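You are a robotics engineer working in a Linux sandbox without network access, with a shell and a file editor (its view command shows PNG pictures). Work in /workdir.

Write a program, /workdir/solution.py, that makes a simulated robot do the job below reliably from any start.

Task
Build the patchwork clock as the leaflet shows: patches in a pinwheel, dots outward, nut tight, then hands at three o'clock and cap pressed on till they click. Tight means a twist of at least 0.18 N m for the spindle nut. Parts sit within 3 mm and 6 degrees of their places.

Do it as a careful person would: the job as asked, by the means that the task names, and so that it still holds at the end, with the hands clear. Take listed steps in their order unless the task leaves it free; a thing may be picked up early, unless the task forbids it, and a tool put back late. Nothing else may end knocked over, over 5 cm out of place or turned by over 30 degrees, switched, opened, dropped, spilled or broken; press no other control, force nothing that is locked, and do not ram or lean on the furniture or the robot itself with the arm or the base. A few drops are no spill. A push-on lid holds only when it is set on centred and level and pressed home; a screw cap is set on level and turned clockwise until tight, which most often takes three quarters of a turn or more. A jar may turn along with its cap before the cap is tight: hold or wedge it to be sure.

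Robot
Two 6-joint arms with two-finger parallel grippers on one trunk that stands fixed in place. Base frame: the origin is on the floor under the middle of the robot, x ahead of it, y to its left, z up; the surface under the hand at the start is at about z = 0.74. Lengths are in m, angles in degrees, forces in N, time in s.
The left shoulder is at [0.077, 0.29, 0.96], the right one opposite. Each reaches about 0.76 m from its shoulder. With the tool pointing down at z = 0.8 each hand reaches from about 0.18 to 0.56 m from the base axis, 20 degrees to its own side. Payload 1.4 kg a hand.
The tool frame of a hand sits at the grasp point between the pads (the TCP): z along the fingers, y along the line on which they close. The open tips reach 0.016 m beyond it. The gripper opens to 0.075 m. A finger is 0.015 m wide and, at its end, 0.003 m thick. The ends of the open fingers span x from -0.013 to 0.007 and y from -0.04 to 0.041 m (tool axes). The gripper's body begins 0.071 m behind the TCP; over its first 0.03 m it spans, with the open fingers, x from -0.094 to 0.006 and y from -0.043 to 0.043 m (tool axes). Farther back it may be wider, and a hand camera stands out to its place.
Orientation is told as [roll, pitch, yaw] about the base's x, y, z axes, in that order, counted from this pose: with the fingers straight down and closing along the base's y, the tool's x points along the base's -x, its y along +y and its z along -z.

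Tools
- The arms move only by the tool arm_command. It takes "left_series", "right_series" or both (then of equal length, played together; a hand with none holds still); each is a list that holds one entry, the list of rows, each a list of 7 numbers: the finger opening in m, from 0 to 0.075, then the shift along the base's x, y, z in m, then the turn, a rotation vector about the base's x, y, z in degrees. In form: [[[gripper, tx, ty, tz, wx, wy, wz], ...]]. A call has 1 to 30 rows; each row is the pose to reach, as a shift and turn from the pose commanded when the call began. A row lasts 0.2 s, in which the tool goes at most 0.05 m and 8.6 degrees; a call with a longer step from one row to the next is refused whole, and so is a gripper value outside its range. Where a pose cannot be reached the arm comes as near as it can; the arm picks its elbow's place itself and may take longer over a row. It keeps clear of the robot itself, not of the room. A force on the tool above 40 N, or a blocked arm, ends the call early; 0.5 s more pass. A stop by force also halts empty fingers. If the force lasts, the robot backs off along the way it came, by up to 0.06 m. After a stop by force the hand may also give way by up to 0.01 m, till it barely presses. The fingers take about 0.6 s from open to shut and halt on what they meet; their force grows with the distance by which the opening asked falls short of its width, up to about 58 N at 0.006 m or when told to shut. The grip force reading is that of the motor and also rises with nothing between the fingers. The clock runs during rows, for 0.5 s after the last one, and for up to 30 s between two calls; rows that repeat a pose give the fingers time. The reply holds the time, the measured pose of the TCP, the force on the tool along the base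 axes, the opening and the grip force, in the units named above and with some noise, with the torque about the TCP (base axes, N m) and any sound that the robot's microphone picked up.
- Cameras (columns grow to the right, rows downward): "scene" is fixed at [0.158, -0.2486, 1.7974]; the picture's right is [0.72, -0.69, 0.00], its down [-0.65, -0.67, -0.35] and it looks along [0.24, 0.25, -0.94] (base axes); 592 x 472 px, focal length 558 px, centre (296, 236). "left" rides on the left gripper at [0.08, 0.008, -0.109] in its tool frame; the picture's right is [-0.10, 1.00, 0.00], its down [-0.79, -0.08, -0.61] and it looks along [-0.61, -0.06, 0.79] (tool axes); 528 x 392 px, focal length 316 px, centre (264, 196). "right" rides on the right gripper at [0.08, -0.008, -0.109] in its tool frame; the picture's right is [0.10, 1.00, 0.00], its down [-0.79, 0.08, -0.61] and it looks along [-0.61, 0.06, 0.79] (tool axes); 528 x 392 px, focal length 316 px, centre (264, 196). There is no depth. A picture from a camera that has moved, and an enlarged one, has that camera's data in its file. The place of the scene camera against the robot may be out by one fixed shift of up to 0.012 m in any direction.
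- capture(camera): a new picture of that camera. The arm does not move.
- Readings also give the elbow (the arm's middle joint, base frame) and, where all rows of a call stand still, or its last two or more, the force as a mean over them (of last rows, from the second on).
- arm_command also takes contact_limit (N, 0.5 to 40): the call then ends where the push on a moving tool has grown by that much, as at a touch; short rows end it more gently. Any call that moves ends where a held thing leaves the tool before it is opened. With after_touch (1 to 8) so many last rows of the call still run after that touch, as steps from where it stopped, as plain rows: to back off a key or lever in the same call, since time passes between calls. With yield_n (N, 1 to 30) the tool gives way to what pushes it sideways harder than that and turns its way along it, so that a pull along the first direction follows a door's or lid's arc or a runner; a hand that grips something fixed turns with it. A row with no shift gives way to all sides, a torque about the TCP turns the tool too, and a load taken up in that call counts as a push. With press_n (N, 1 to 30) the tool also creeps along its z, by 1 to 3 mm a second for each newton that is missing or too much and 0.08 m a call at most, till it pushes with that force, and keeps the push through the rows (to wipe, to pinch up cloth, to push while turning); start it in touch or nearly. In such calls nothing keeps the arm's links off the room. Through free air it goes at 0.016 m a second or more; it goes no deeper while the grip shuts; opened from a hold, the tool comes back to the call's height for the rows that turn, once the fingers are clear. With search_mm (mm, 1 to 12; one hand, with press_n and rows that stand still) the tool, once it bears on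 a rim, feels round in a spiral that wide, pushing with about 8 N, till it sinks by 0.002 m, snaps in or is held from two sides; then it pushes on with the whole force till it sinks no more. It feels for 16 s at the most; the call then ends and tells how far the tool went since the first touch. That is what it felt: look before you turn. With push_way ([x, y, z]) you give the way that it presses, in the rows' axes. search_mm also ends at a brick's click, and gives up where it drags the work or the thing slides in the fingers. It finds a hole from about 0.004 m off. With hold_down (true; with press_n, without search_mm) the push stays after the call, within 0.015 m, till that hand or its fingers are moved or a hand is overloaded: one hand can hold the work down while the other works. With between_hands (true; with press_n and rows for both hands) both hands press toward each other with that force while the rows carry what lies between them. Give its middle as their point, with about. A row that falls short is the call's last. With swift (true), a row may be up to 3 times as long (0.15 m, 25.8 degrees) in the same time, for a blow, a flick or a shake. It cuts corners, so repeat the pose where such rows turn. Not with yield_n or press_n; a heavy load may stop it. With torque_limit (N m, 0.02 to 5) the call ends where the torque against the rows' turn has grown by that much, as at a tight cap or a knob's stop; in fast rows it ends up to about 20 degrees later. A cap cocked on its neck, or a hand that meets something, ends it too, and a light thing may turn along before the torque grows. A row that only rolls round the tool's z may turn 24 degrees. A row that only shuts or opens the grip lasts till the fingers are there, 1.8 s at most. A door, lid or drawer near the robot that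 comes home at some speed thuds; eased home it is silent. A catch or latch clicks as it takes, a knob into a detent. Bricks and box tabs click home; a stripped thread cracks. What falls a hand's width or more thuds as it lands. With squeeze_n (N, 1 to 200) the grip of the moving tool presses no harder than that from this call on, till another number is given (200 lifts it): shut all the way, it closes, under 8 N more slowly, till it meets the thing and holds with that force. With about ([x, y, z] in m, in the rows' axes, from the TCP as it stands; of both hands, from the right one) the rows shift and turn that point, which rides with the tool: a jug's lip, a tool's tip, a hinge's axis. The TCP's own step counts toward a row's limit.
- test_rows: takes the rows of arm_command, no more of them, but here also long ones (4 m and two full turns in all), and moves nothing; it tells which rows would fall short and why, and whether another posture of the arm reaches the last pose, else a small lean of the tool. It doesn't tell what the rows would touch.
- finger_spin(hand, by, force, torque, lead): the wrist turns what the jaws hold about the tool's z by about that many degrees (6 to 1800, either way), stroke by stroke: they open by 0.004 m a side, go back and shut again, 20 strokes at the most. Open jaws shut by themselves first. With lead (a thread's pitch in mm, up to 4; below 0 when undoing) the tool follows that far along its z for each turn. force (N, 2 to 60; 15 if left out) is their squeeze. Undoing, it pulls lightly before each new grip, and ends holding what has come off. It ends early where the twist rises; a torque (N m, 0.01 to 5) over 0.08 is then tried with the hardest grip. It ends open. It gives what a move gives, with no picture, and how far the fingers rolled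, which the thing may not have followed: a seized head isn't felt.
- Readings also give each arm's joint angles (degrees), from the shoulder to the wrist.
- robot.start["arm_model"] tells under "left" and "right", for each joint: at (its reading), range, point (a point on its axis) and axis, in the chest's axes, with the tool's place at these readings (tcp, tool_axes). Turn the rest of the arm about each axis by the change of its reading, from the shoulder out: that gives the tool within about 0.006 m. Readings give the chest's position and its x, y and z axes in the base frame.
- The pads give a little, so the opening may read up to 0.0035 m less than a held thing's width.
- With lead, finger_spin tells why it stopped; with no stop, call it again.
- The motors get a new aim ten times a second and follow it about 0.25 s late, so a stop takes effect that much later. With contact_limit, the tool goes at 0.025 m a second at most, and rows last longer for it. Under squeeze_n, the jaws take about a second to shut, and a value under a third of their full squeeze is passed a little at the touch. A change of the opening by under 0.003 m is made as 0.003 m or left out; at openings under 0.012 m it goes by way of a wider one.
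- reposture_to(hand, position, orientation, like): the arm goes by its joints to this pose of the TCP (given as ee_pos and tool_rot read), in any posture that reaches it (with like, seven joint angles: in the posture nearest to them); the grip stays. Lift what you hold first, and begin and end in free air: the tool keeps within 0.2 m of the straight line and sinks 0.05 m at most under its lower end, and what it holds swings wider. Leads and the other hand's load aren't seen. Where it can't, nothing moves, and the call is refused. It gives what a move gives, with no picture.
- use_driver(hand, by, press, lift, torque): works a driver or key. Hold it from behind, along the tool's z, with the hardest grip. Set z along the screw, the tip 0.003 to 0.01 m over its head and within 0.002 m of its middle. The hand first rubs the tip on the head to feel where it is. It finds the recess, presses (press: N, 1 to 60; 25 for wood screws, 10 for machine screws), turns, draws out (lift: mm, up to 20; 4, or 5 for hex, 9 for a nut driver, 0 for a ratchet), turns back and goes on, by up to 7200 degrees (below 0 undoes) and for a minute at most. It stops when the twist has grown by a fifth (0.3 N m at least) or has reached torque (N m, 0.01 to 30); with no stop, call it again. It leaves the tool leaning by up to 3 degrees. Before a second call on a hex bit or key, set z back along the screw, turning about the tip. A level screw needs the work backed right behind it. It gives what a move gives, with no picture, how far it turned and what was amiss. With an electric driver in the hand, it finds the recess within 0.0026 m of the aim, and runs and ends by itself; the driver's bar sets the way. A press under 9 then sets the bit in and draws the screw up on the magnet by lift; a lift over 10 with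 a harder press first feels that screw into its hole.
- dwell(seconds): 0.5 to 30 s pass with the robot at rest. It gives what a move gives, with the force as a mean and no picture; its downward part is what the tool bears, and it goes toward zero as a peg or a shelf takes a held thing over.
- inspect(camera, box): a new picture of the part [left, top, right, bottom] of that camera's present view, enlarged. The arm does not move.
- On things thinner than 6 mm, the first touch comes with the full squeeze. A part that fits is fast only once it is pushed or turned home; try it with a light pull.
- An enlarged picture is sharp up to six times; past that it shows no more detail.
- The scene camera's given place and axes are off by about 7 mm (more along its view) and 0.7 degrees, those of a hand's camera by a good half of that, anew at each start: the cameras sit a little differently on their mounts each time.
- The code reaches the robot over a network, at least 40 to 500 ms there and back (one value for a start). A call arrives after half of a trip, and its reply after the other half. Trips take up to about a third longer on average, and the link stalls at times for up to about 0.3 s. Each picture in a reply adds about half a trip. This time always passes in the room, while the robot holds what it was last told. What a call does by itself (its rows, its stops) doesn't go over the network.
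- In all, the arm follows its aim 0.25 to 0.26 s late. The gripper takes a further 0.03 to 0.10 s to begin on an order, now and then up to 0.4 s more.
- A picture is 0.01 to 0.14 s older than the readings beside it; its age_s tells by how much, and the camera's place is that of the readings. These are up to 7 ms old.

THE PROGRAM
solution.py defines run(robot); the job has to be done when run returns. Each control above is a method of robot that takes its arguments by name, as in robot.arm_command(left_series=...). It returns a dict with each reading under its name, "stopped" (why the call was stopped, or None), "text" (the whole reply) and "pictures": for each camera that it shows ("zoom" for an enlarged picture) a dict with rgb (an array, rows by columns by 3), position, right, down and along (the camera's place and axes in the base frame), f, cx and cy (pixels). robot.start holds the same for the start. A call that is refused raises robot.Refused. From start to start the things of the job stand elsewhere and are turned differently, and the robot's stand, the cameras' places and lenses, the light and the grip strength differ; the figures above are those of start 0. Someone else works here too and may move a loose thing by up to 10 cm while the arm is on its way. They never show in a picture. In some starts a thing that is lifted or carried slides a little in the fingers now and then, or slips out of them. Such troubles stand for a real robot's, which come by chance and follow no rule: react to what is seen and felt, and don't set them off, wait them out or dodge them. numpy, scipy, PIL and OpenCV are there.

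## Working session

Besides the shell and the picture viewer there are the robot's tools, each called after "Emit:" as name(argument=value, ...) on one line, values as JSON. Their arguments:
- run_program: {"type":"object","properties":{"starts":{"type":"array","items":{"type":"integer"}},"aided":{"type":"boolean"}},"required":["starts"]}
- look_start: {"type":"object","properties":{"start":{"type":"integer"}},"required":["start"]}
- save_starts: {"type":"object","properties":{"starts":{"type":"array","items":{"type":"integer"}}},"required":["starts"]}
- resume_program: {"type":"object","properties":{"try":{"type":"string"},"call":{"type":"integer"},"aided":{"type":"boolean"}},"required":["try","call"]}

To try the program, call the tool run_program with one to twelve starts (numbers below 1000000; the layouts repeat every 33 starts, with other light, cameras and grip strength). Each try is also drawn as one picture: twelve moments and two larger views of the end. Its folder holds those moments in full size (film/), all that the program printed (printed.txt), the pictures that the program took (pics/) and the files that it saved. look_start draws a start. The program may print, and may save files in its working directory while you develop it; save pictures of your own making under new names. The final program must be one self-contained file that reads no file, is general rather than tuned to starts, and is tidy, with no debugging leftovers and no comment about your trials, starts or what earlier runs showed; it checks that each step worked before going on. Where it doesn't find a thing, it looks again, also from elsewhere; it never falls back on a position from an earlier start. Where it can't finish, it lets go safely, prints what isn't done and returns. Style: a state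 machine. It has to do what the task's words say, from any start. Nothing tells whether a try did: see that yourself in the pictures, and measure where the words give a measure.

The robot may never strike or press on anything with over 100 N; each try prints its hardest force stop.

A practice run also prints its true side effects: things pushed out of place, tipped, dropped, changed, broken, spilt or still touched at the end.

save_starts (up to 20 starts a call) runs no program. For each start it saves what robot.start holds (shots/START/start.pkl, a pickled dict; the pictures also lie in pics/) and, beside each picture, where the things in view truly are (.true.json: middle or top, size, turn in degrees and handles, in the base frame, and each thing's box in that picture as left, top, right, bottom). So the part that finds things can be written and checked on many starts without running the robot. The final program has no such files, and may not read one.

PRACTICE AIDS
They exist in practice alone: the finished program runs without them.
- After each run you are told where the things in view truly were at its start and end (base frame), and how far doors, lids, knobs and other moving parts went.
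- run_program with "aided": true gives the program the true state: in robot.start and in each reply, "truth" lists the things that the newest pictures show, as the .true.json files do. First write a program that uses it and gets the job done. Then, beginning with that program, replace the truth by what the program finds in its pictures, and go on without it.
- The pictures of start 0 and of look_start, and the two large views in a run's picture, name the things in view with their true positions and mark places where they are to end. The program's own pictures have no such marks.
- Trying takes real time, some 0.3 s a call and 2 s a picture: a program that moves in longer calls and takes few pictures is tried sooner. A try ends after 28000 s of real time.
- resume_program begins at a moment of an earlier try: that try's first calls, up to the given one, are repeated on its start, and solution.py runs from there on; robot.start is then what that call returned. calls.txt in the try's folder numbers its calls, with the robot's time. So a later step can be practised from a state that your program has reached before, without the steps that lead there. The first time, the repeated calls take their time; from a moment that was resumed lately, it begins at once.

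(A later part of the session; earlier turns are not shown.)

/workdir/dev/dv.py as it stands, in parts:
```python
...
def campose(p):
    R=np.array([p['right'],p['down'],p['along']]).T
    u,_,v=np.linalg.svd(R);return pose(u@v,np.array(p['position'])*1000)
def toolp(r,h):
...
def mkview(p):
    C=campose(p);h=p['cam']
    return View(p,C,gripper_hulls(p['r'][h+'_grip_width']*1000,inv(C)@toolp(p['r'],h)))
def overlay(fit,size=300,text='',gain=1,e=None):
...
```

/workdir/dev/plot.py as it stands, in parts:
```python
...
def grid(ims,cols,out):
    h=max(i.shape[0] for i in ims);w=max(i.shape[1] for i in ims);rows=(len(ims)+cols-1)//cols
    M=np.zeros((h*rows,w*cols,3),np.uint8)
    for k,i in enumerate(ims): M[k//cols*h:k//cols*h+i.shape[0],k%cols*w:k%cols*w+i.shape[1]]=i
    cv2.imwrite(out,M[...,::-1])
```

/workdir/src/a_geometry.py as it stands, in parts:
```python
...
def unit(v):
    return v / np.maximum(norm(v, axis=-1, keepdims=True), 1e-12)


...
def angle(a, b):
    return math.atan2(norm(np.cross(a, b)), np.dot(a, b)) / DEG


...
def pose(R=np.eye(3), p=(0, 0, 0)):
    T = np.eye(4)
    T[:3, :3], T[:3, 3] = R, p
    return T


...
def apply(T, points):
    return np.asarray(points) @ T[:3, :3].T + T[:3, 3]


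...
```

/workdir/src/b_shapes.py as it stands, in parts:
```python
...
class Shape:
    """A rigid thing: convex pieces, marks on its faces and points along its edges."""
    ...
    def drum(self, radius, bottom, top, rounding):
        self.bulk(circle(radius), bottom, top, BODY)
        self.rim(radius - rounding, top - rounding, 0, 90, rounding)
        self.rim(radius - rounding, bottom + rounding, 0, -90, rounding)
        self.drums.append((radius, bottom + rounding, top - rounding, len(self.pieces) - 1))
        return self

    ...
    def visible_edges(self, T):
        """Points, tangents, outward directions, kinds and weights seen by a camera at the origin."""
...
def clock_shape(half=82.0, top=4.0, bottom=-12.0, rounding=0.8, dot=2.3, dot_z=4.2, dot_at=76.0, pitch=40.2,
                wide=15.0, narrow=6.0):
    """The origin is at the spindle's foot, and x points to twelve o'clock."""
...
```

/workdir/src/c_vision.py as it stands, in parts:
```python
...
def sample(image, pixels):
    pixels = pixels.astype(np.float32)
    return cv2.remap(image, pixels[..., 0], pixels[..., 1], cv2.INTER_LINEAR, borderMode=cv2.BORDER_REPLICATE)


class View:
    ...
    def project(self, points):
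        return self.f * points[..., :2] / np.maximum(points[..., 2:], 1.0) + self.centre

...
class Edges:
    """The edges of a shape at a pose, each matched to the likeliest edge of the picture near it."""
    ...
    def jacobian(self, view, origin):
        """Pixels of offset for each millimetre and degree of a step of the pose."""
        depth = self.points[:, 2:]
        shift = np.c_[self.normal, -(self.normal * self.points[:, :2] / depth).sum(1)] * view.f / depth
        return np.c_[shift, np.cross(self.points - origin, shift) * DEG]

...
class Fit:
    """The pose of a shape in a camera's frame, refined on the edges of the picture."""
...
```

```bash
cd /workdir && cat dev/t8.py dev/vis.py dev/t4.py dev/t5.py solution.py dev/plot.py dev/mont.py
```

```text
from dv import *
SH={'hour strip':strip_shape(),'centre square':square_shape(),'spindle nut':nut_shape(),'spindle cap':cap_shape(),'hour hand':hand_shape(),'minute hand':hand_shape(8,2.7,2.5,50,4.2,68)}
ims={};out=[]
for f in sorted(glob.glob('../runs/012*/log.pkl')):
    L=[p for p in pickle.load(open(f,'rb')) if p['tag']=='part']
    for i,p in enumerate(L):
        t=p['thing'];n=t['name'];sh=SH.get(n) or patch_shape(['red','teal','yellow','blue'][i]);v=mkview(p);t0=time.time()
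        P=np.array(t['centre'])*1000;A=np.prod(sorted(t['size'])[1:])*1e6
        B=[m for m in blobs(v,sh.colour,P[2],A*.15,A*2.5) if norm(v.on_level(blob_middle(m)[0],P[2])-P)<35]
        rots=[rz(y) for y in range(0,360,10)] if 'spindle' not in n else [np.eye(3)]
        if 'hand' in n: rots=[r@rx(a) for r in rots for a in(0,40,-40,90,-90)]
        F=[Fit(v,sh,T,4) for m in B[:2] for s,T in guesses(v,sh,m,P[2],rots)[:5 if 'hand' in n else 2]]
        if not F: print('none',f,n);continue
        b=max(F,key=lambda f:f.score);k=n.split()[-1]
        ims.setdefault(k,[]).append((b.score,overlay(b,250,f"t{tilt_of(b.in_room):.0f}/{t['tilt']} z{apply(b.in_room,(sh.corners.min(0)+sh.corners.max(0))/2)[2]-P[2]:.0f} {time.time()-t0:.1f}s",.6 if k=='hand' else 1)))
        out.append((n,sh.colour,p,b.T,b.score))
pickle.dump(out,open('fits.pkl','wb'))
for k in ims: print(k,np.sort([s for s,_ in ims[k]]))
grid([i for k in ims for s,i in (lambda l:l[:4]+l[-2:])(sorted(ims[k],key=lambda x:x[0]))],6,'m1.png')
from base import *
import cv2
cv2.setNumThreads(1)
MM=1e-3
X,Y,Z=np.eye(3)
def unit(v): return v/np.maximum(np.linalg.norm(v,axis=-1,keepdims=True),1e-12)
def apply(T,P): return np.asarray(P)@T[:3,:3].T+T[:3,3]
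class View:
    def __init__(s,p):
        s.rgb=p['rgb'];s.f=p['f'];s.c=np.array([p['cx'],p['cy']])-0.5;s.img=cv2.GaussianBlur(s.rgb.astype(np.float32),(0,0),0.7)
    def project(s,P): return s.f*P[...,:2]/np.maximum(P[...,2:],1e-3)+s.c
    def inside(s,u,m=3): return (u[:,0]>m)&(u[:,1]>m)&(u[:,0]<s.rgb.shape[1]-1-m)&(u[:,1]<s.rgb.shape[0]-1-m)
def sample(img,uv):
    uv=uv.astype(np.float32);return cv2.remap(img,uv[...,0],uv[...,1],cv2.INTER_LINEAR,borderMode=cv2.BORDER_REPLICATE)
def dots(v):
    g=cv2.cvtColor(v.rgb,cv2.COLOR_RGB2GRAY);out=[]
    bg=cv2.morphologyEx(g,cv2.MORPH_CLOSE,np.ones((int(v.f/12)|1,)*2,np.uint8))
    m=((g<0.62*bg)&(bg>140)).astype(np.uint8)
    n,l,st,c=cv2.connectedComponentsWithStats(m)
    for i in range(1,n):
        x,y,w,h,a=st[i]
        if a<5 or a<0.45*w*h or x<3 or y<3 or x+w>g.shape[1]-3: continue
        mm=(l==i).astype(np.uint8);d=cv2.dilate(mm,np.ones((5,5),np.uint8));ring=d-cv2.dilate(mm,np.ones((3,3),np.uint8))
        if g[ring>0].min()<130 or g[mm>0].min()>0.5*np.median(g[ring>0]): continue
        yy,xx=np.nonzero(d);wt=np.clip(0.9*np.median(g[ring>0])-g[yy,xx],0,None)
        out.append([(xx*wt).sum()/wt.sum(),(yy*wt).sum()/wt.sum()])
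    return np.array(out).reshape(-1,2)
from vis import *
from plot import *
from scipy.optimize import least_squares
np.set_printoptions(precision=2,suppress=True,linewidth=200)
def DOT(a=76,b=43.9): return np.array([(s*a,t*b,0) for s in(1,-1) for t in(1,-1)]+[(t*b,s*a,0) for s in(1,-1) for t in(1,-1)])*MM
def dotpose(v,T):
    D=dots(v);P=DOT();u=v.project(apply(T,P));best=(0,)
    if len(D)<3: return None
    for d in D:
        for x in u:
            if np.linalg.norm(d-x)>v.f*0.2: continue
            e=np.linalg.norm((u+d-x)[:,None]-D,axis=2);sc=np.exp(-(e.min(1)/(v.f*.05))**2).sum()
            if sc>best[0]: best=(sc,e)
    if len(best)<2: return None
    e=best[1];ok=e.min(1)<v.f*.06
    if ok.sum()<4: return None
    U=D[e.argmin(1)[ok]]
    f=lambda x:T@pose(rv(x[3:]),x[:3])
    r=least_squares(lambda x:(v.project(apply(f(x),P[ok]))-U).ravel(),np.zeros(6))
    return f(r.x),ok,U,np.sqrt(np.mean(r.fun**2))
if __name__=='__main__':
    out=[]
    for run,B in(('010_start1',pose(rz(1),[0.431,-0.009,0.774])),('009_start2',pose(rz(0),[0.445,0.05,0.774]))):
        L=pickle.load(open(f'../runs/{run}/log.pkl','rb'))
        for p in L:
            if p['box'] is not None or p['tag'] in('grip','own'): continue
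            v=View(p);r=dotpose(v,inv(campose(p))@B)
            if r and r[3]<1: p['T']=r[0];p['dots']=r[1:3];p['run']=run;p['B']=B;out.append(p)
            if p['tag']=='view': print((int(r[1].sum()),round(float(r[3]),2)) if r else None,end=' ')
    pickle.dump(out,open('boardviews.pkl','wb'))
    ims=[]
    for p in [out[0],out[9]]:
        v=View(p);g=np.mgrid[-90:110:0.25,-100:100:0.25].transpose(1,2,0)*MM
        im=sample(p['rgb'],v.project(apply(p['T'],np.dstack([g,g[...,0]*0-0.004]))))
        for k in range(0,800,40): im[k,::4]=0;im[::4,k]=0
        ims.append(im)
    grid(ims,2,'m1.png')
from vis import *
from plot import *
from scipy.optimize import least_squares
np.set_printoptions(precision=2,suppress=True,linewidth=200)
V=pickle.load(open('boardviews.pkl','rb'))
def grav(h,a):
    def pot(a):
        R1=rz(a[0]);R2=R1@ry(a[1]);R3=R2@ry(a[2]-90);R4=R3@ry(a[3]-90);R=R4@rx(a[4])@rz(a[5])@R_DOWN
        e=R2@[0,0,.264];w=e+R3@[.245,0,.06];W=w+R4@[0,0,-.074]
        return 9.8*(1.3*e[2]/2+1.0*(e[2]+w[2])/2+0.45*w[2]+0.4*W[2]+0.7*(W+R@[0.005,0,0.06])[2])
    return np.array([-(pot(a+d)-pot(a-d))/np.radians(.02) for d in np.eye(6)*.01])
ims=[]
for run,h in(('010_start1','left'),('010_start1','right'),('009_start2','left')):
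    L=[p for p in V if p['run']==run and p['cam']==h and p['dots'][0].sum()>4]
    Q=np.array([joints(p['r'],h) for p in L]);E=np.array([ik(h,p['cmd'][h]) for p in L])-Q;G=np.array([grav(h,q) for q in Q])
    X0=inv(tool(L[0]['r'],h))@campose(L[0])
    XX=np.array([np.r_[(M:=inv(X0)@inv(fk(h,q))@campose(p))[:3,3]*1e3,np.degrees(rlog(M[:3,:3]))] for p,q in zip(L,Q)]);print('mount sd',XX.std(0))
    Q=np.array([ik(h,campose(p)@inv(X0)) for p in L])
    def res(x,use,full=False):
        B=L[0]['B']@pose(rz(x[3]),x[:3]*MM);M=pose(rv(np.radians(x[7:10])),x[4:7]*MM)@X0;o=[];dq=[]
        for p,q,e,g in zip(L,Q,E,G):
            a=q+x[10:16]+use[0]*x[16:22]*g+use[1]*x[22:28]*np.tanh(e/.3)+use[2]*x[28:34]*np.tanh(g/.05)+use[3]*x[34:40]*(q-Q.mean(0))/57
            Tt=B@inv(p['T'])@inv(M);D=inv(fk(h,a))@Tt
            o.append(np.r_[D[:3,3]*1e3,np.degrees(rlog(D[:3,:3]))*4])
            if full: dq.append(ik(h,Tt)-q)
        if full: return np.array(o),np.array(dq)
        return np.r_[np.ravel(o),x[:4]/[1,1,5,1],x[4:7]/5,x[7:10]/.7,x[10:]/4]
    for use in([0,0,0,0],[1,0,0,0],[1,1,0,0],[1,1,1,0],[1,1,1,1]):
        r=least_squares(res,np.zeros(40),args=(use,));o,dq=res(r.x,use,True)
        print(run,h,len(L),use,'rms',o.std(0)/[1,1,1,4,4,4])
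    print(' board',r.x[:4],'mount',r.x[4:10]);print(r.x[10:].reshape(-1,6))
    print(' tool rot err',np.mean([np.degrees(rlog((p['B']@inv(p['T']))[:3,:3]@campose(p)[:3,:3].T)) for p in L],0))
    if run[:3]=='009':
        I=np.array([p['tag']=='rand' for p in L]);ims+=[panel([(E[I,j],dq[I,j])],f'dq{j+1} vs cmd err',300,240) for j in range(6)]
    else: ims+=[panel([((G if 0<j<5 else Q)[s,j],dq[s,j]) for s in(E[:,j]>0,E[:,j]<0)],f'dq{j+1} vs grav',300,240) for j in range(6)]
grid(ims,6,'m1.png')
import sys; sys.path.insert(0,'/workdir/dev')
from base import *
def run(robot):
    b=Bot(robot)
    try: go(b)
    finally: b.save()
def go(b):
    tr=b.r['truth'];rng=np.random.default_rng(int(tr[1]['centre'][0]*1000))
    bd=[t for t in tr if t['name']=='clock board'][0];c=np.array(bd['centre'])
    for h in('left','right'):
        s=SIDE[h];b.repost(h,pose(rpy([0,0,0]),[0.25,0.38*s,0.97]))
    b.shot('scene',tag='scene')
    for h in('left','right'):
        s=SIDE[h]
        for x,y,z,p,yw in[(0.25,0.3,0.99,15,0),(0.40,0.3,0.99,-5,0),(0.38,0.14,0.99,-5,-25),(0.25,0.14,0.99,15,-25)]:
            a=ik(h,pose(rpy([0,p,yw*s]),[x,y*s,z]))
            if not okq(a): a=ik(h,pose(rpy([0,p,yw*s]),[x,y*s,z-0.05]))
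            jmove(b,h,a);b.shot(h,tag='survey')
        n=0
        for i in range(2000):
            R=rz(-s*38+rng.uniform(-70,70))@ry(rng.uniform(-35,15))@rx(rng.uniform(-15,15))@R_DOWN
            p=c+[0,0,rng.uniform(0.11,0.15)];p=p+R[:,0]*[1,1,0]*0.04-R[:,2]*[1,1,0]*0.12
            a=ik(h,pose(R,p))
            if not okq(a): continue
            n+=1;jmove(b,h,a);b.shot(h,tag='view')
            if n==3: break
        for t in tr:
            if 'board' in t['name'] or 'leaflet' in t['name'] or ('patch' in t['name'])!=(h=='left'): continue
            P=np.array(t['centre']);n=0
            for i in range(2000):
                R=rz(rng.uniform(-90,90))@ry(rng.uniform(-5-i/3,5))@R_DOWN
                p=P+[0,0,0.045 if np.linalg.norm(P[:2]-c[:2])>0.18 else 0.06]+R[:,0]*[1,1,0]*0.01;a=ik(h,pose(R,p));a2=ik(h,pose(R,p-R[:,2]*0.06))
                if not(okq(a) and okq(a2)): continue
                jmove(b,h,a2,0);jmove(b,h,a);b.shot(h,tag='near')['thing']=t;b.zoom_at(h,P,max(t['size'])*1.5+0.05,'part')['thing']=t;jmove(b,h,a2,0);n+=1
                if n==(2 if 'hand' in t['name'] else 1): break
        jmove(b,h,ik(h,pose(rpy([0,0,0]),[0.25,0.38*s,0.97])))
import numpy as np, cv2
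COL=[(200,0,0),(0,130,0),(0,0,220),(0,140,200),(180,0,180),(0,0,0)]
def panel(series,title='',w=420,h=320,line=False):
    im=np.full((h,w,3),255,np.uint8)
    X=np.concatenate([np.asarray(s[0],float) for s in series]);Y=np.concatenate([np.asarray(s[1],float) for s in series])
    x0,x1,y0,y1=X.min(),X.max()+1e-9,Y.min(),Y.max()+1e-9
    f=lambda x,y:(int(40+(x-x0)/(x1-x0)*(w-50)),int(h-20-(y-y0)/(y1-y0)*(h-40)))
    for lo,hi,ax in((x0,x1,0),(y0,y1,1)):
        st=10**np.floor(np.log10((hi-lo)/2));st*=1 if (hi-lo)/st<8 else (2 if (hi-lo)/st<14 else 5)
        for t in np.arange(np.ceil(lo/st)*st,hi,st):
            a,b=(f(t,y0),f(t,y1)) if ax==0 else (f(x0,t),f(x1,t))
            cv2.line(im,a,b,(220,220,220));cv2.putText(im,f'{t:.3g}' if abs(t)>1e-9 else '0',(a[0]-10,h-5) if ax==0 else (0,a[1]+4),0,.4,(0,0,0))
    for s,c in zip(series,COL*5):
        P=[f(x,y) for x,y in zip(*s)]
        for p in P: cv2.circle(im,p,2,c,-1)
        if line: cv2.polylines(im,[np.array(P)],False,c)
    cv2.putText(im,title,(45,14),0,.5,(0,0,0));return im
def grid(ims,cols,out):
    h=max(i.shape[0] for i in ims);w=max(i.shape[1] for i in ims);rows=(len(ims)+cols-1)//cols
    M=np.zeros((h*rows,w*cols,3),np.uint8)
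    for k,i in enumerate(ims): M[k//cols*h:k//cols*h+i.shape[0],k%cols*w:k%cols*w+i.shape[1]]=i
    cv2.imwrite(out,M[...,::-1])
import sys
from PIL import Image
def mont(files,out,cols,scale=1.0):
    ims=[Image.open(f).convert('RGB') for f in files]
    ims=[i.resize((int(i.width*scale),int(i.height*scale)),Image.LANCZOS) for i in ims]
    w=max(i.width for i in ims);h=max(i.height for i in ims)
    rows=(len(ims)+cols-1)//cols
    M=Image.new('RGB',(w*cols,h*rows))
    for k,i in enumerate(ims): M.paste(i,((k%cols)*w,(k//cols)*h))
    M.save(out)
if __name__=='__main__':
    mont(sys.argv[4:],sys.argv[1],int(sys.argv[2]),float(sys.argv[3]))
```

View /workdir/start0/pics/000_scene.png

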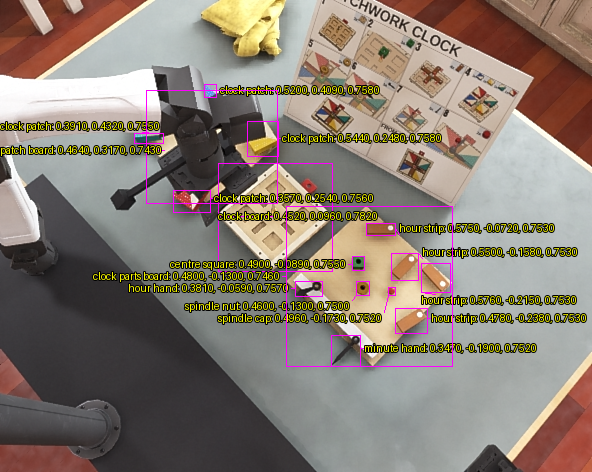

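```bash
cd /workdir/dev && cat > s1.py <<'E'
from dv import *
L=pickle.load(open('../runs/010_start1/log.pkl','rb'))
print([(i,p['tag'],p['cam']) for i,p in enumerate(L)])
ims=[p['rgb'] for p in L if p['tag']=='view'][:2]+[p['rgb'] for p in L if p['tag']=='spindle'][:2]+[p['rgb'] for p in L if p['tag'] in('grip',)][:5]
grid(ims,3,'m1.png')
E
python3 s1.py; ls ../runs ../runs/004_start8/pics ../runs/001*/pics
```

```text
[(0, 'view', 'left'), (1, 'view', 'left'), (2, 'view', 'left'), (3, 'spindle', 'left'), (4, 'view', 'left'), (5, 'view', 'left'), (6, 'view', 'left'), (7, 'spindle', 'left'), (8, 'view', 'left'), (9, 'view', 'left'), (10, 'view', 'left'), (11, 'spindle', 'left'), (12, 'view', 'left'), (13, 'view', 'left'), (14, 'view', 'left'), (15, 'spindle', 'left'), (16, 'view', 'left'), (17, 'view', 'left'), (18, 'view', 'left'), (19, 'spindle', 'left'), (20, 'view', 'left'), (21, 'view', 'left'), (22, 'view', 'left'), (23, 'spindle', 'left'), (24, 'view', 'left'), (25, 'view', 'left'), (26, 'view', 'left'), (27, 'spindle', 'left'), (28, 'view', 'left'), (29, 'view', 'left'), (30, 'view', 'left'), (31, 'spindle', 'left'), (32, 'view', 'left'), (33, 'view', 'left'), (34, 'view', 'right'), (35, 'view', 'right'), (36, 'view', 'right'), (37, 'spindle', 'right'), (38, 'view', 'right'), (39, 'view', 'right'), (40, 'view', 'right'), (41, 'spindle', 'right'), (42, 'view', 'right'), (43, 'view', 'right'), (44, 'view', 'right'), (45, 'spindle', 'right'), (46, 'view', 'right'), (47, 'view', 'right'), (48, 'view', 'right'), (49, 'spindle', 'right'), (50, 'view', 'right'), (51, 'view', 'right'), (52, 'view', 'right'), (53, 'spindle', 'right'), (54, 'view', 'right'), (55, 'view', 'right'), (56, 'view', 'right'), (57, 'spindle', 'right'), (58, 'view', 'right'), (59, 'view', 'right'),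 (60, 'view', 'right'), (61, 'spindle', 'right'), (62, 'view', 'right'), (63, 'view', 'right'), (64, 'view', 'right'), (65, 'spindle', 'right'), (66, 'view', 'right'), (67, 'view', 'right'), (68, 'grip', 'right'), (69, 'grip', 'right'), (70, 'grip', 'right'), (71, 'own', 'left'), (72, 'own', 'left'), (73, 'grip', 'right'), (74, 'grip', 'right'), (75, 'grip', 'right'), (76, 'own', 'left')]
../runs:
003_start1
004_start0
004_start3
004_start8
005_start0
006_start2
007_start2
008_start2
009_start2
010_start1
011_start2
011_start5
012_start0
012_start13
012_start23
012_start29
012_start3
012_start30
012_start5
012_start8

../runs/004_start8/pics:
000_left.json
000_left.png
000_right.json
000_right.png
000_scene.json
000_scene.png
001_zoom.json
001_zoom.png
002_zoom.json
002_zoom.png
003_zoom.json
003_zoom.png
004_zoom.json
004_zoom.png
005_zoom.json
005_zoom.png
006_zoom.json
006_zoom.png
007_zoom.json
007_zoom.png
008_zoom.json
008_zoom.pngls: cannot access '../runs/001*/pics': No such file or directory
```

View /workdir/dev/m1.png

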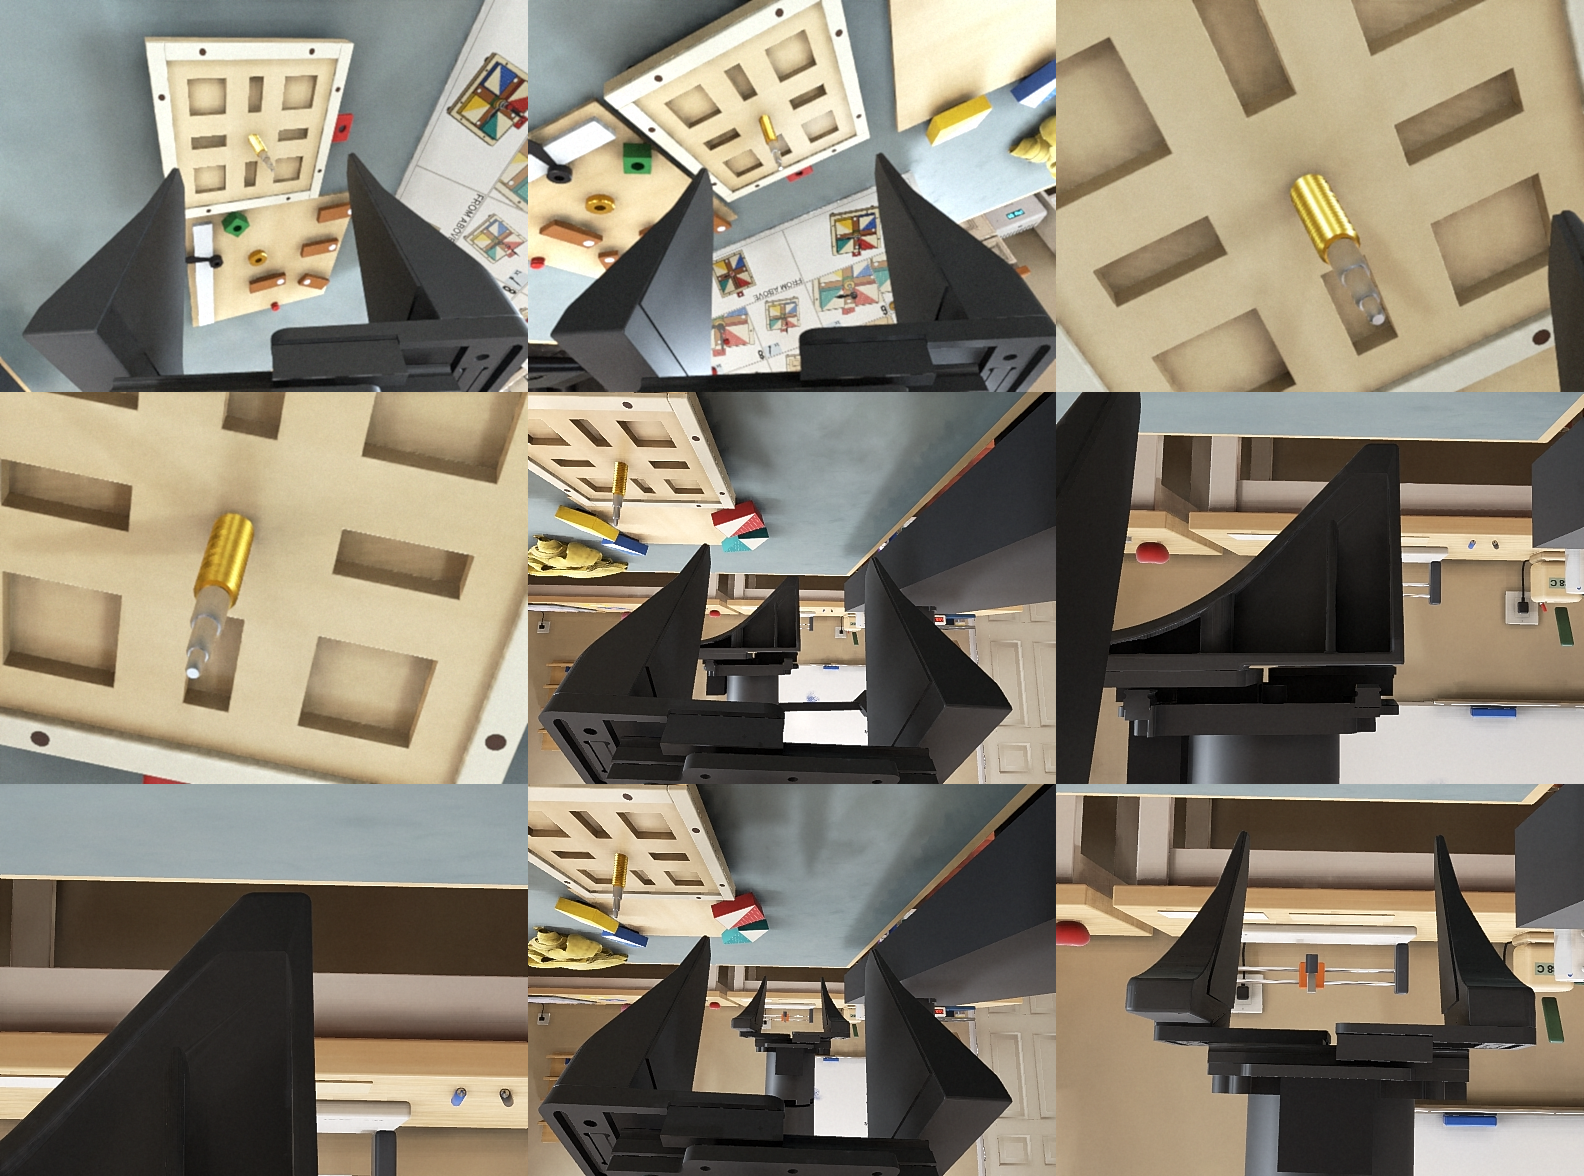

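```bash
cd /workdir/dev && cat > cal.py <<'E'
from dv import *
def calibrate(make,par,free,data,iters=5,slack=1.0,thr=0.45,verbose=True):
    par=dict(par);data=[list(d) for d in data]
    for it in range(iters):
        sh=make(**par);H=np.eye(len(free))*1.0;g=np.zeros(len(free));S=[];F=[]
        alt=[make(**{**par,k:par[k]+1e-4}) for k in free]
        for d in data:
            v,T=d;f=Fit(v,sh,T,slack);S.append(f.score);F.append(f)
            if f.score<thr: continue
            d[1]=T=f.T;sc=v.f/T[2,3];e=Edges(v,sh,T,max(3,int(sc*slack*(1 if it<iters-2 else .5))))
            P0=sh.visible_edges(T)[0];idx=[np.argmin(norm(P0-p,axis=1)) for p in e.points]
            try: D=np.array([((v.project(a.visible_edges(T)[0])-v.project(P0))[idx]*e.normal).sum(1)/1e-4 for a in alt]).T
            except ValueError: continue
            w=e.weight*e.quality/(1+(e.offset/(f.noise*(4 if it<iters-2 else 2)))**2)**2/f.noise**2/10
            J=e.jacobian(v,T[:3,3]);A=(J.T*w)@J+np.eye(6)*1e-4;B=(J.T*w)@D
            H+=(D.T*w)@D-B.T@np.linalg.solve(A,B);g+=(D.T*w)@e.offset-B.T@np.linalg.solve(A,(J.T*w)@e.offset)
        x=np.linalg.solve(H,g)
        for k,d in zip(free,x): par[k]+=d
    print(len(data),'score',np.round(np.percentile(S,[10,50,90]),2),{k:f'{par[k]:.2f}~{s:.2f}' for k,s in zip(free,np.sqrt(np.diag(np.linalg.inv(H))))})
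    return par,F
import inspect
def defaults(f): return {k:v.default for k,v in inspect.signature(f).parameters.items() if v.default is not inspect._empty}
if __name__=='__main__':
    D=pickle.load(open('fits.pkl','rb'));ims=[]
    def go(make,par,free,name,col=None,thr=.45):
        p,F=calibrate(make,par,free.split(),[(mkview(p),T) for n,c,p,T,s in D if n==name and s>thr and (col is None or c==col)],thr=thr)
        F.sort(key=lambda f:-f.score);ims.extend(overlay(f,300,gain=.6 if 'hand' in name else 1) for f in F[1:(2 if col else 4)])
    for c in('red','teal','yellow','blue'): go(patch_shape,{**defaults(patch_shape),'colour':c},'top rounding print_half print_top','clock patch',c)
    go(strip_shape,defaults(strip_shape),'half_y top rounding dot dot_x dot_z','hour strip')
    go(square_shape,defaults(square_shape),'top rounding hole','centre square')
    go(nut_shape,defaults(nut_shape),'top hole','spindle nut',thr=.3)
    go(cap_shape,defaults(cap_shape),'top rounding','spindle cap',thr=.3)
    go(hand_shape,defaults(hand_shape),'hole root widest width tip top rounding low high','hour hand')
    go(hand_shape,{**defaults(hand_shape),**dict(radius=8,hole=2.7,root=2.5,widest=50,width=4.2,tip=68)},'hole root widest width tip top rounding low high','minute hand')
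    V=pickle.load(open('boardviews.pkl','rb'));dat=[]
    for p in V[::2]:
        T=p['T'].copy();T[:3,3]*=1000;dat.append((mkview(p),T@pose(p=-4.2*Z)))
    p,F=calibrate(clock_shape,defaults(clock_shape),'half top bottom dot dot_z pitch wide narrow'.split(),dat,thr=.2,slack=2)
    ims+=[overlay(f,300) for f in F[:3]]
    grid(ims,5,'m1.png')
E
python3 cal.py
```

```text
8 score [0.81 0.84 0.87] {'top': '17.79~0.22', 'rounding': '1.13~0.30', 'print_half': '27.03~0.08', 'print_top': '18.13~0.18'}
5 score [0.6  0.69 0.77] {'top': '18.15~0.32', 'rounding': '1.08~0.48', 'print_half': '27.06~0.14', 'print_top': '18.28~0.26'}
8 score [0.79 0.83 0.9 ] {'top': '17.86~0.19', 'rounding': '1.20~0.30', 'print_half': '26.97~0.07', 'print_top': '18.29~0.13'}
6 score [0.58 0.72 0.81] {'top': '18.14~0.24', 'rounding': '1.15~0.39', 'print_half': '27.02~0.09', 'print_top': '18.31~0.17'}
31 score [0.72 0.91 0.93] {'half_y': '11.29~0.06', 'top': '8.20~0.17', 'rounding': '1.37~0.31', 'dot': '5.04~0.03', 'dot_x': '18.98~0.08', 'dot_z': '8.59~0.11'}
8 score [0.52 0.69 0.84] {'top': '18.17~0.24', 'rounding': '0.74~0.26', 'hole': '5.76~0.06'}
8 score [0.56 0.61 0.68] {'top': '9.08~0.13', 'hole': '5.44~0.04'}
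8 score [0.61 0.66 0.76] {'top': '9.61~0.40', 'rounding': '-0.46~0.32'}
15 score [0.65 0.83 0.93] {'hole': '3.84~0.05', 'root': '2.87~0.06', 'widest': '32.70~0.21', 'width': '6.50~0.05', 'tip': '46.62~0.27', 'top': '9.05~0.16', 'rounding': '0.90~0.18', 'low': '0.14~0.14', 'high': '1.77~0.14'}
15 score [0.55 0.71 0.94] {'hole': '2.86~0.07', 'root': '2.93~0.05', 'widest': '49.25~0.47', 'width': '3.97~0.05', 'tip': '69.31~0.55', 'top': '9.04~0.23', 'rounding': '0.56~0.24', 'low': '-0.03~0.16', 'high': '1.88~0.17'}
69 score [0.84 0.91 0.92] {'half': '82.00~1.00', 'top': '4.00~1.00', 'bottom': '-12.00~1.00', 'dot': '2.30~1.00', 'dot_z': '4.20~1.00', 'pitch': '40.20~1.00', 'wide': '15.00~1.00', 'narrow': '6.00~1.00'}
```

View /workdir/dev/m1.png

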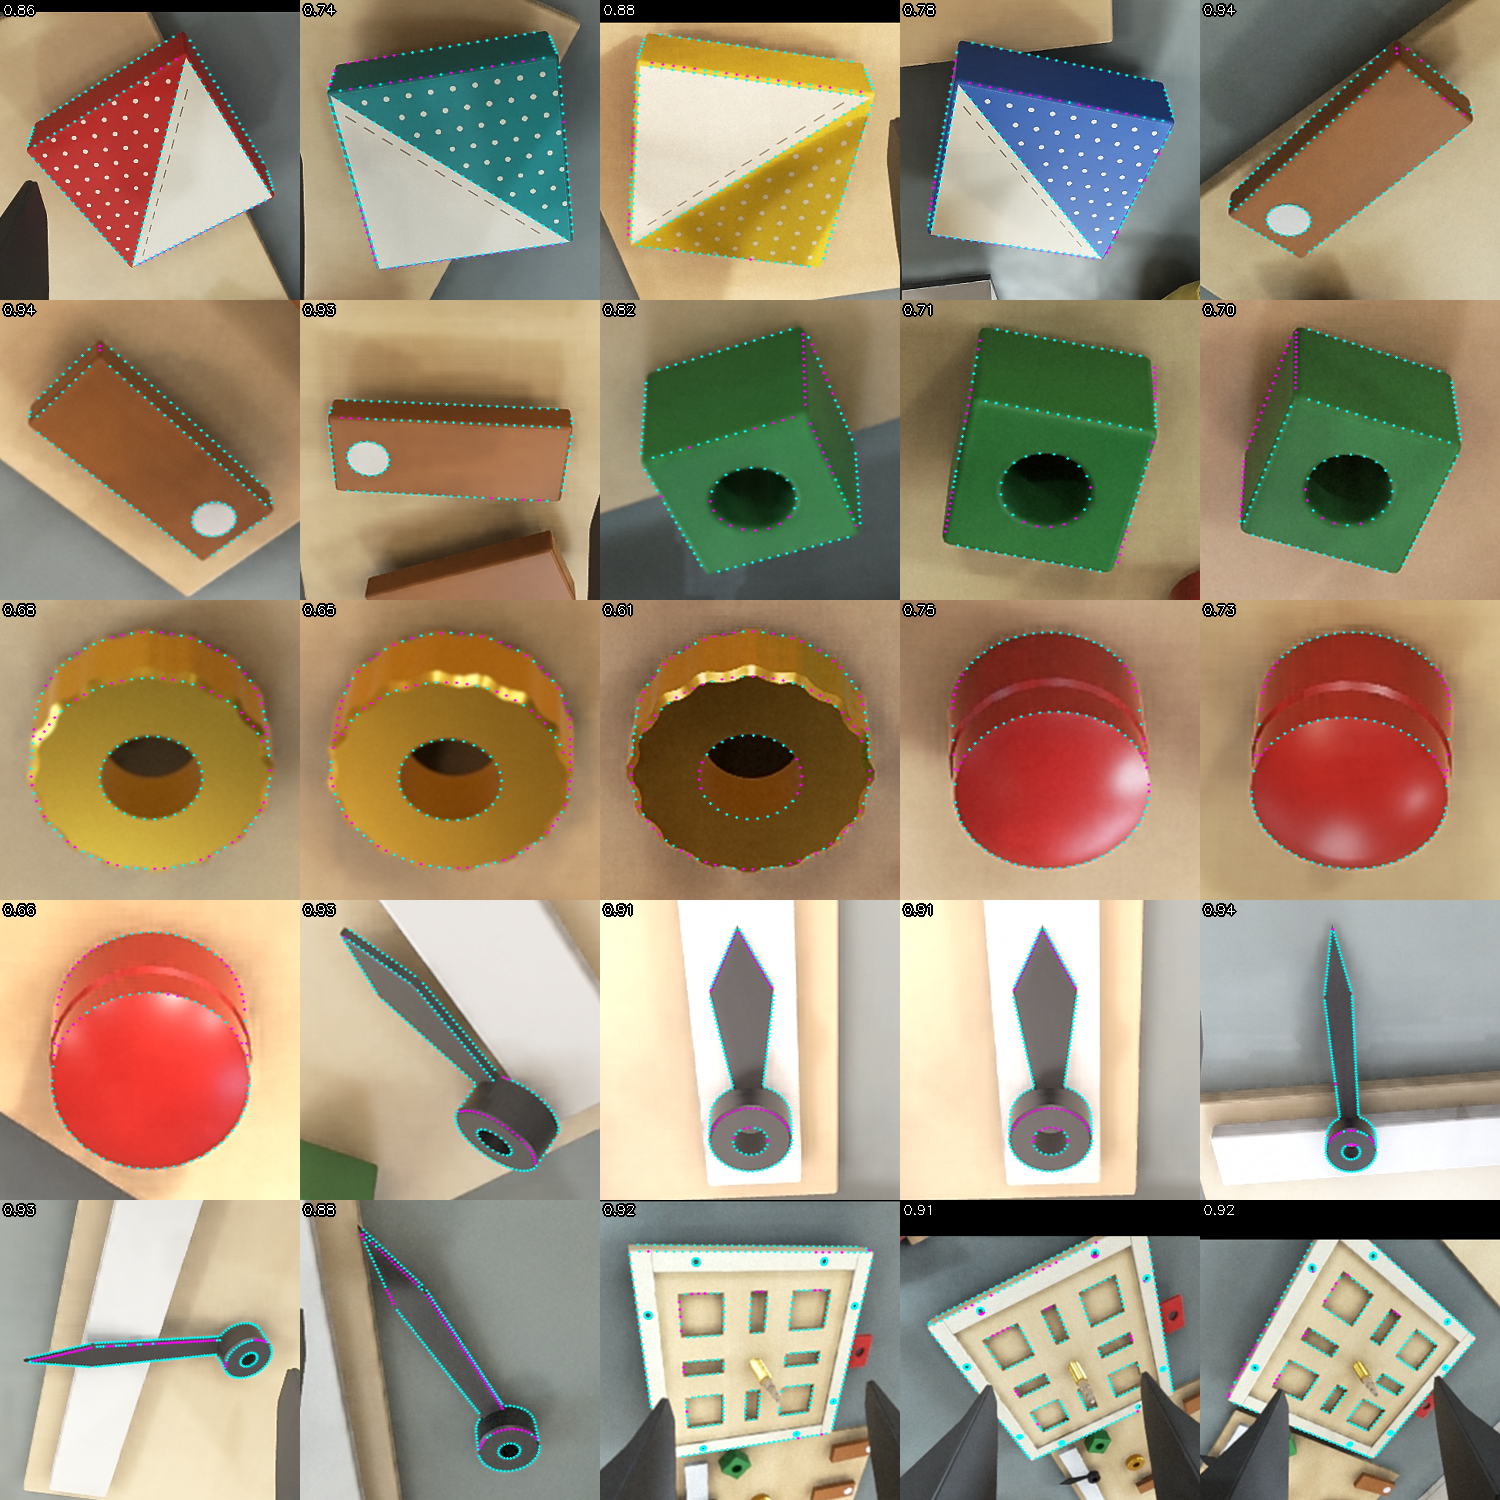

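```bash
cd /workdir/dev && cat > cal2.py <<'E'
from cal import *
V=pickle.load(open('boardviews.pkl','rb'));dat=[]
for p in V[::2]:
    T=p['T'].copy();T[:3,3]*=1000;dat.append((mkview(p),T@pose(p=-4.2*Z)))
par,F=calibrate(clock_shape,{k:v+.013 for k,v in defaults(clock_shape).items()},'half top bottom dot dot_z pitch wide narrow'.split(),dat,thr=.2,slack=2)
D=pickle.load(open('fits.pkl','rb'))
def cap2(r1=6.7,z1=5.51,radius=7.0,top=9.5,rounding=0.2):
    return Shape("red", 0.7).drum(r1,0,z1,rounding).drum(radius,z1,top,rounding)
p,F=calibrate(cap2,defaults(cap2),'r1 z1 top'.split(),[(mkview(p),T) for n,c,p,T,s in D if n=='spindle cap'],thr=.3)
ims=[overlay(f,300) for f in F[:2]]
L=pickle.load(open('../runs/010_start1/log.pkl','rb'));sh=clock_shape(**par);out=[]
for i,p in enumerate(L):
    if p['tag']!='spindle': continue
    q=[q for q in V if q['run']=='010_start1' and np.allclose(q['position'],L[i-1]['position'])]
    if not q: continue
    T=q[0]['T'].copy();T[:3,3]*=1000;T=Fit(mkview(q[0]),sh,T@pose(p=-4.2*Z),2).T
    v=mkview(p);f=Fit(v,sh,T,1,spread=(.2,.1));T=f.T
    eye=inv(T)[:3,3];side=unit(np.cross(eye,Z));el=angle(eye-Z*40,Z)
    zz,ss=np.mgrid[65:-15:-.1,-10:10:.1]
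    im=sample(p['rgb'],v.project(apply(T,zz[...,None]*Z+ss[...,None]*side)))
    for k in range(0,800,50): im[k,::4]=0;cv2.putText(im,str(65-k//10),(0,k),0,.4,(0,0,0))
    im[::4,100]=0;cv2.putText(im,f'{el:.0f}',(150,20),0,.5,(0,0,0));out.append((el,im))
out.sort(key=lambda x:-x[0])
grid([i for _,i in out[:7]]+[np.vstack([cv2.resize(i,(200,200)) for i in ims])],8,'m1.png')
E
python3 cal2.py
```

```text
69 score [0.93 0.97 0.97] {'half': '82.13~0.03', 'top': '4.52~0.05', 'bottom': '-11.95~0.28', 'dot': '2.44~0.01', 'dot_z': '4.42~0.04', 'pitch': '40.48~0.02', 'wide': '15.25~0.01', 'narrow': '6.19~0.02'}
8 score [0.59 0.65 0.7 ] {'r1': '6.94~0.22', 'z1': '4.97~1.00', 'top': '10.57~0.43'}
```

View /workdir/dev/m1.png

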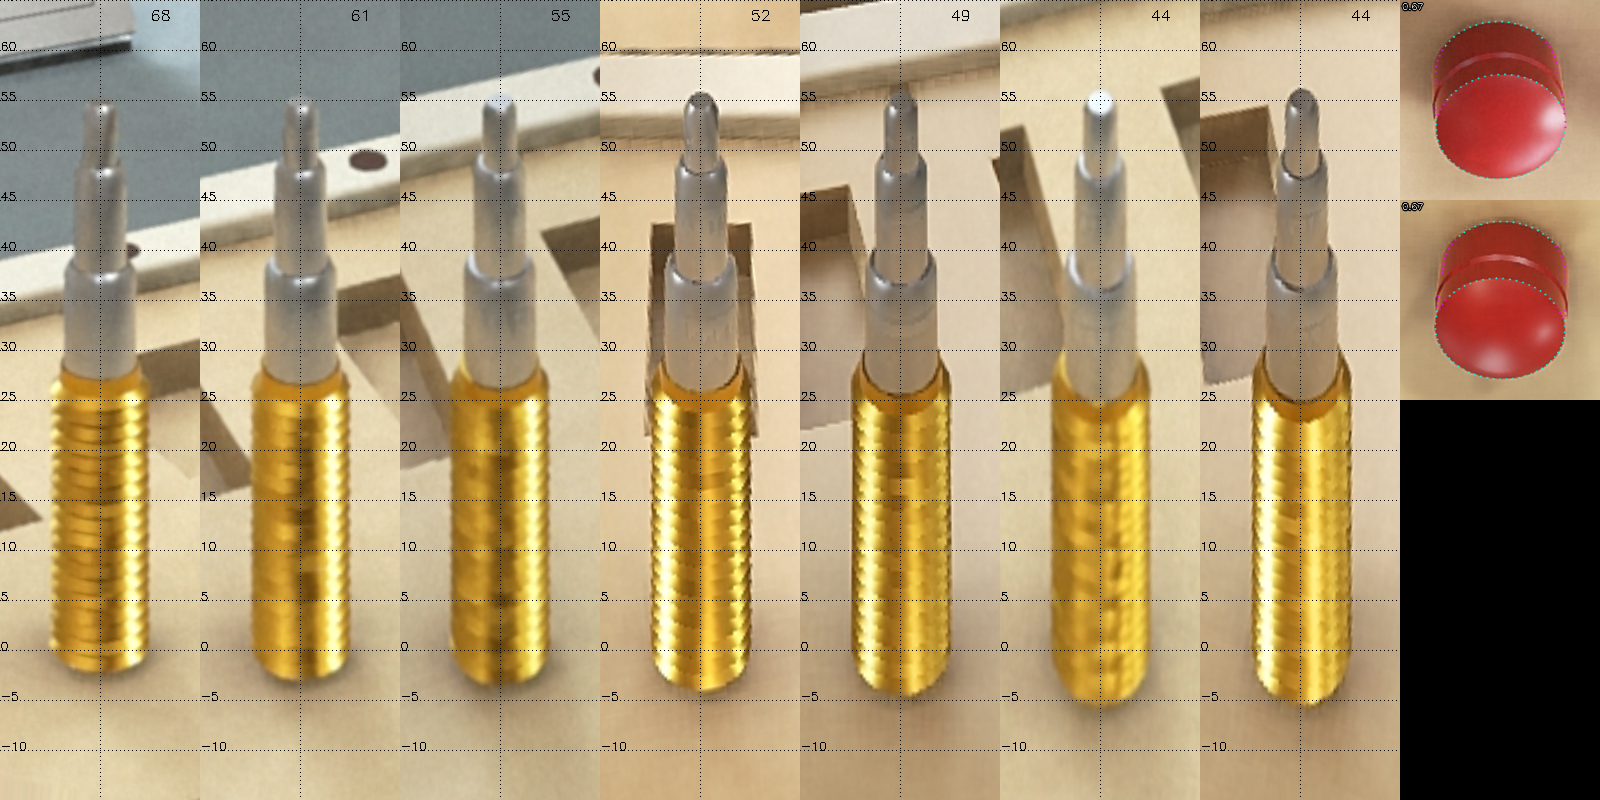

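```bash
cd /workdir/dev && cat t6.py t7.py; ls ../runs/011_start2; python3 t6.py; python3 - <<'E'
import pickle
L=pickle.load(open('../runs/012_start0/log.pkl','rb'))
p=L[3];print({k:v for k,v in p.items() if k not in('rgb','r','truth','cmd')});print(p['r']['text'][:900])
E
```

```text
from base import *
from plot import *
import glob
ims=[]
for f in sorted(glob.glob('../runs/*/out.pkl'))[-2:]:
    o=pickle.load(open(f,'rb'))
    C=np.array([x[1] for x in o if x[0]=='ramp']);Q=np.array([x[2] for x in o if x[0]=='ramp'])
    ims+=[panel([(C[:,j]-Q[0,j],Q[:,j]-Q[0,j])],f'j{j+1} q vs cmd',310,260,True) for j in range(6)]
    C=np.array([x[1] for x in o if x[0]=='pulse']);Q=np.array([x[2] for x in o if x[0]=='pulse'])
    ims+=[panel([(s*C[s*C[:,j]>0,j],s*Q[s*C[:,j]>0,j]) for s in(1,-1)],f'j{j+1} dq vs pulse',310,260) for j in range(6)]
grid(ims,6,'m1.png')
from base import *
import glob,json
np.set_printoptions(precision=3,suppress=True,linewidth=200)
for f in sorted(glob.glob('../runs/011*/out.pkl')):
    o=[x for x in pickle.load(open(f,'rb')) if x[0]=='ramp']
    E=np.radians([x[1]-x[2] for x in o]);tau=np.array([(jac('left',x[2])*np.array([57.3e-3]*3+[1]*3)[:,None]).T@-np.array(x[3]) for x in o])
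    for j in range(6):
        k=np.polyfit(E[:,j],tau[:,j],1);print(j,k,np.std(np.polyval(k,E[:,j])-tau[:,j]).round(3),end=' | ')
    print()
for s in range(33):
    for c in('left','right'):
        t=[t for t in json.load(open(f'/workdir/shots/{s}/pics/000_{c}.true.json'))['things'] if t['name'].split()[-1] not in('board','patch','strip','square','nut','hand','cap')]
        if t: print(s,[(x['name'],x['centre'],x['size'],x['yaw']) for x in t]);break
calls.txt
film
film.png
out.pkl
pics
printed.txt
solution.py
{'position': array([0.303 , 0.1848, 1.0866]), 'right': array([0.5167, 0.8561, 0.004 ]), 'down': array([ 0.6279, -0.3821,  0.678 ]), 'along': array([ 0.582 , -0.3479, -0.7351]), 'f': 316.5, 'cx': 264.0, 'cy': 196.0, 'age_s': 0.018, 'cam': 'left', 'tag': 'survey', 'box': None}
time_s: 7.9
left_ee_pos: [0.3803, 0.1381, 0.9855]
left_tool_rot: [-0.3, -5.0, -25.4]
left_ft_force: [0.1, -0.5, -1.2]
left_ft_torque: [-0.04, -0.02, -0.01]
left_grip_width: 0.0749
left_finger_force: 0.0
left_joint angles: [26.6, 24.9, 0.0, 72.2, 77.9, 89.8, 1.2]
left_elbow: [0.1769, 0.241, 1.199]
right_ee_pos: [0.2534, -0.3842, 0.9712]
right_tool_rot: [-0.7, 0.2, 0.8]
right_ft_force: [2.8, -0.8, 2.0]
right_ft_torque: [-0.06, -0.01, 0.08]
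right_grip_width: 0.0749
right_finger_force: 0.2
right_joint angles: [-19.0, -4.5, 0.0, 111.0, 73.4, 90.7, -19.8]
right_elbow: [0.059, -0.3, 1.2233]
left joints allow a turn about the tool's z of: [120.0, -120.0]
chest position: [-0.0001, 0.0, 0.96]
chest axes: [[1.0, 0.0, 0.0], [0.0, 1.0, 0.0], [0.0, 0.0, 1.0]]
```

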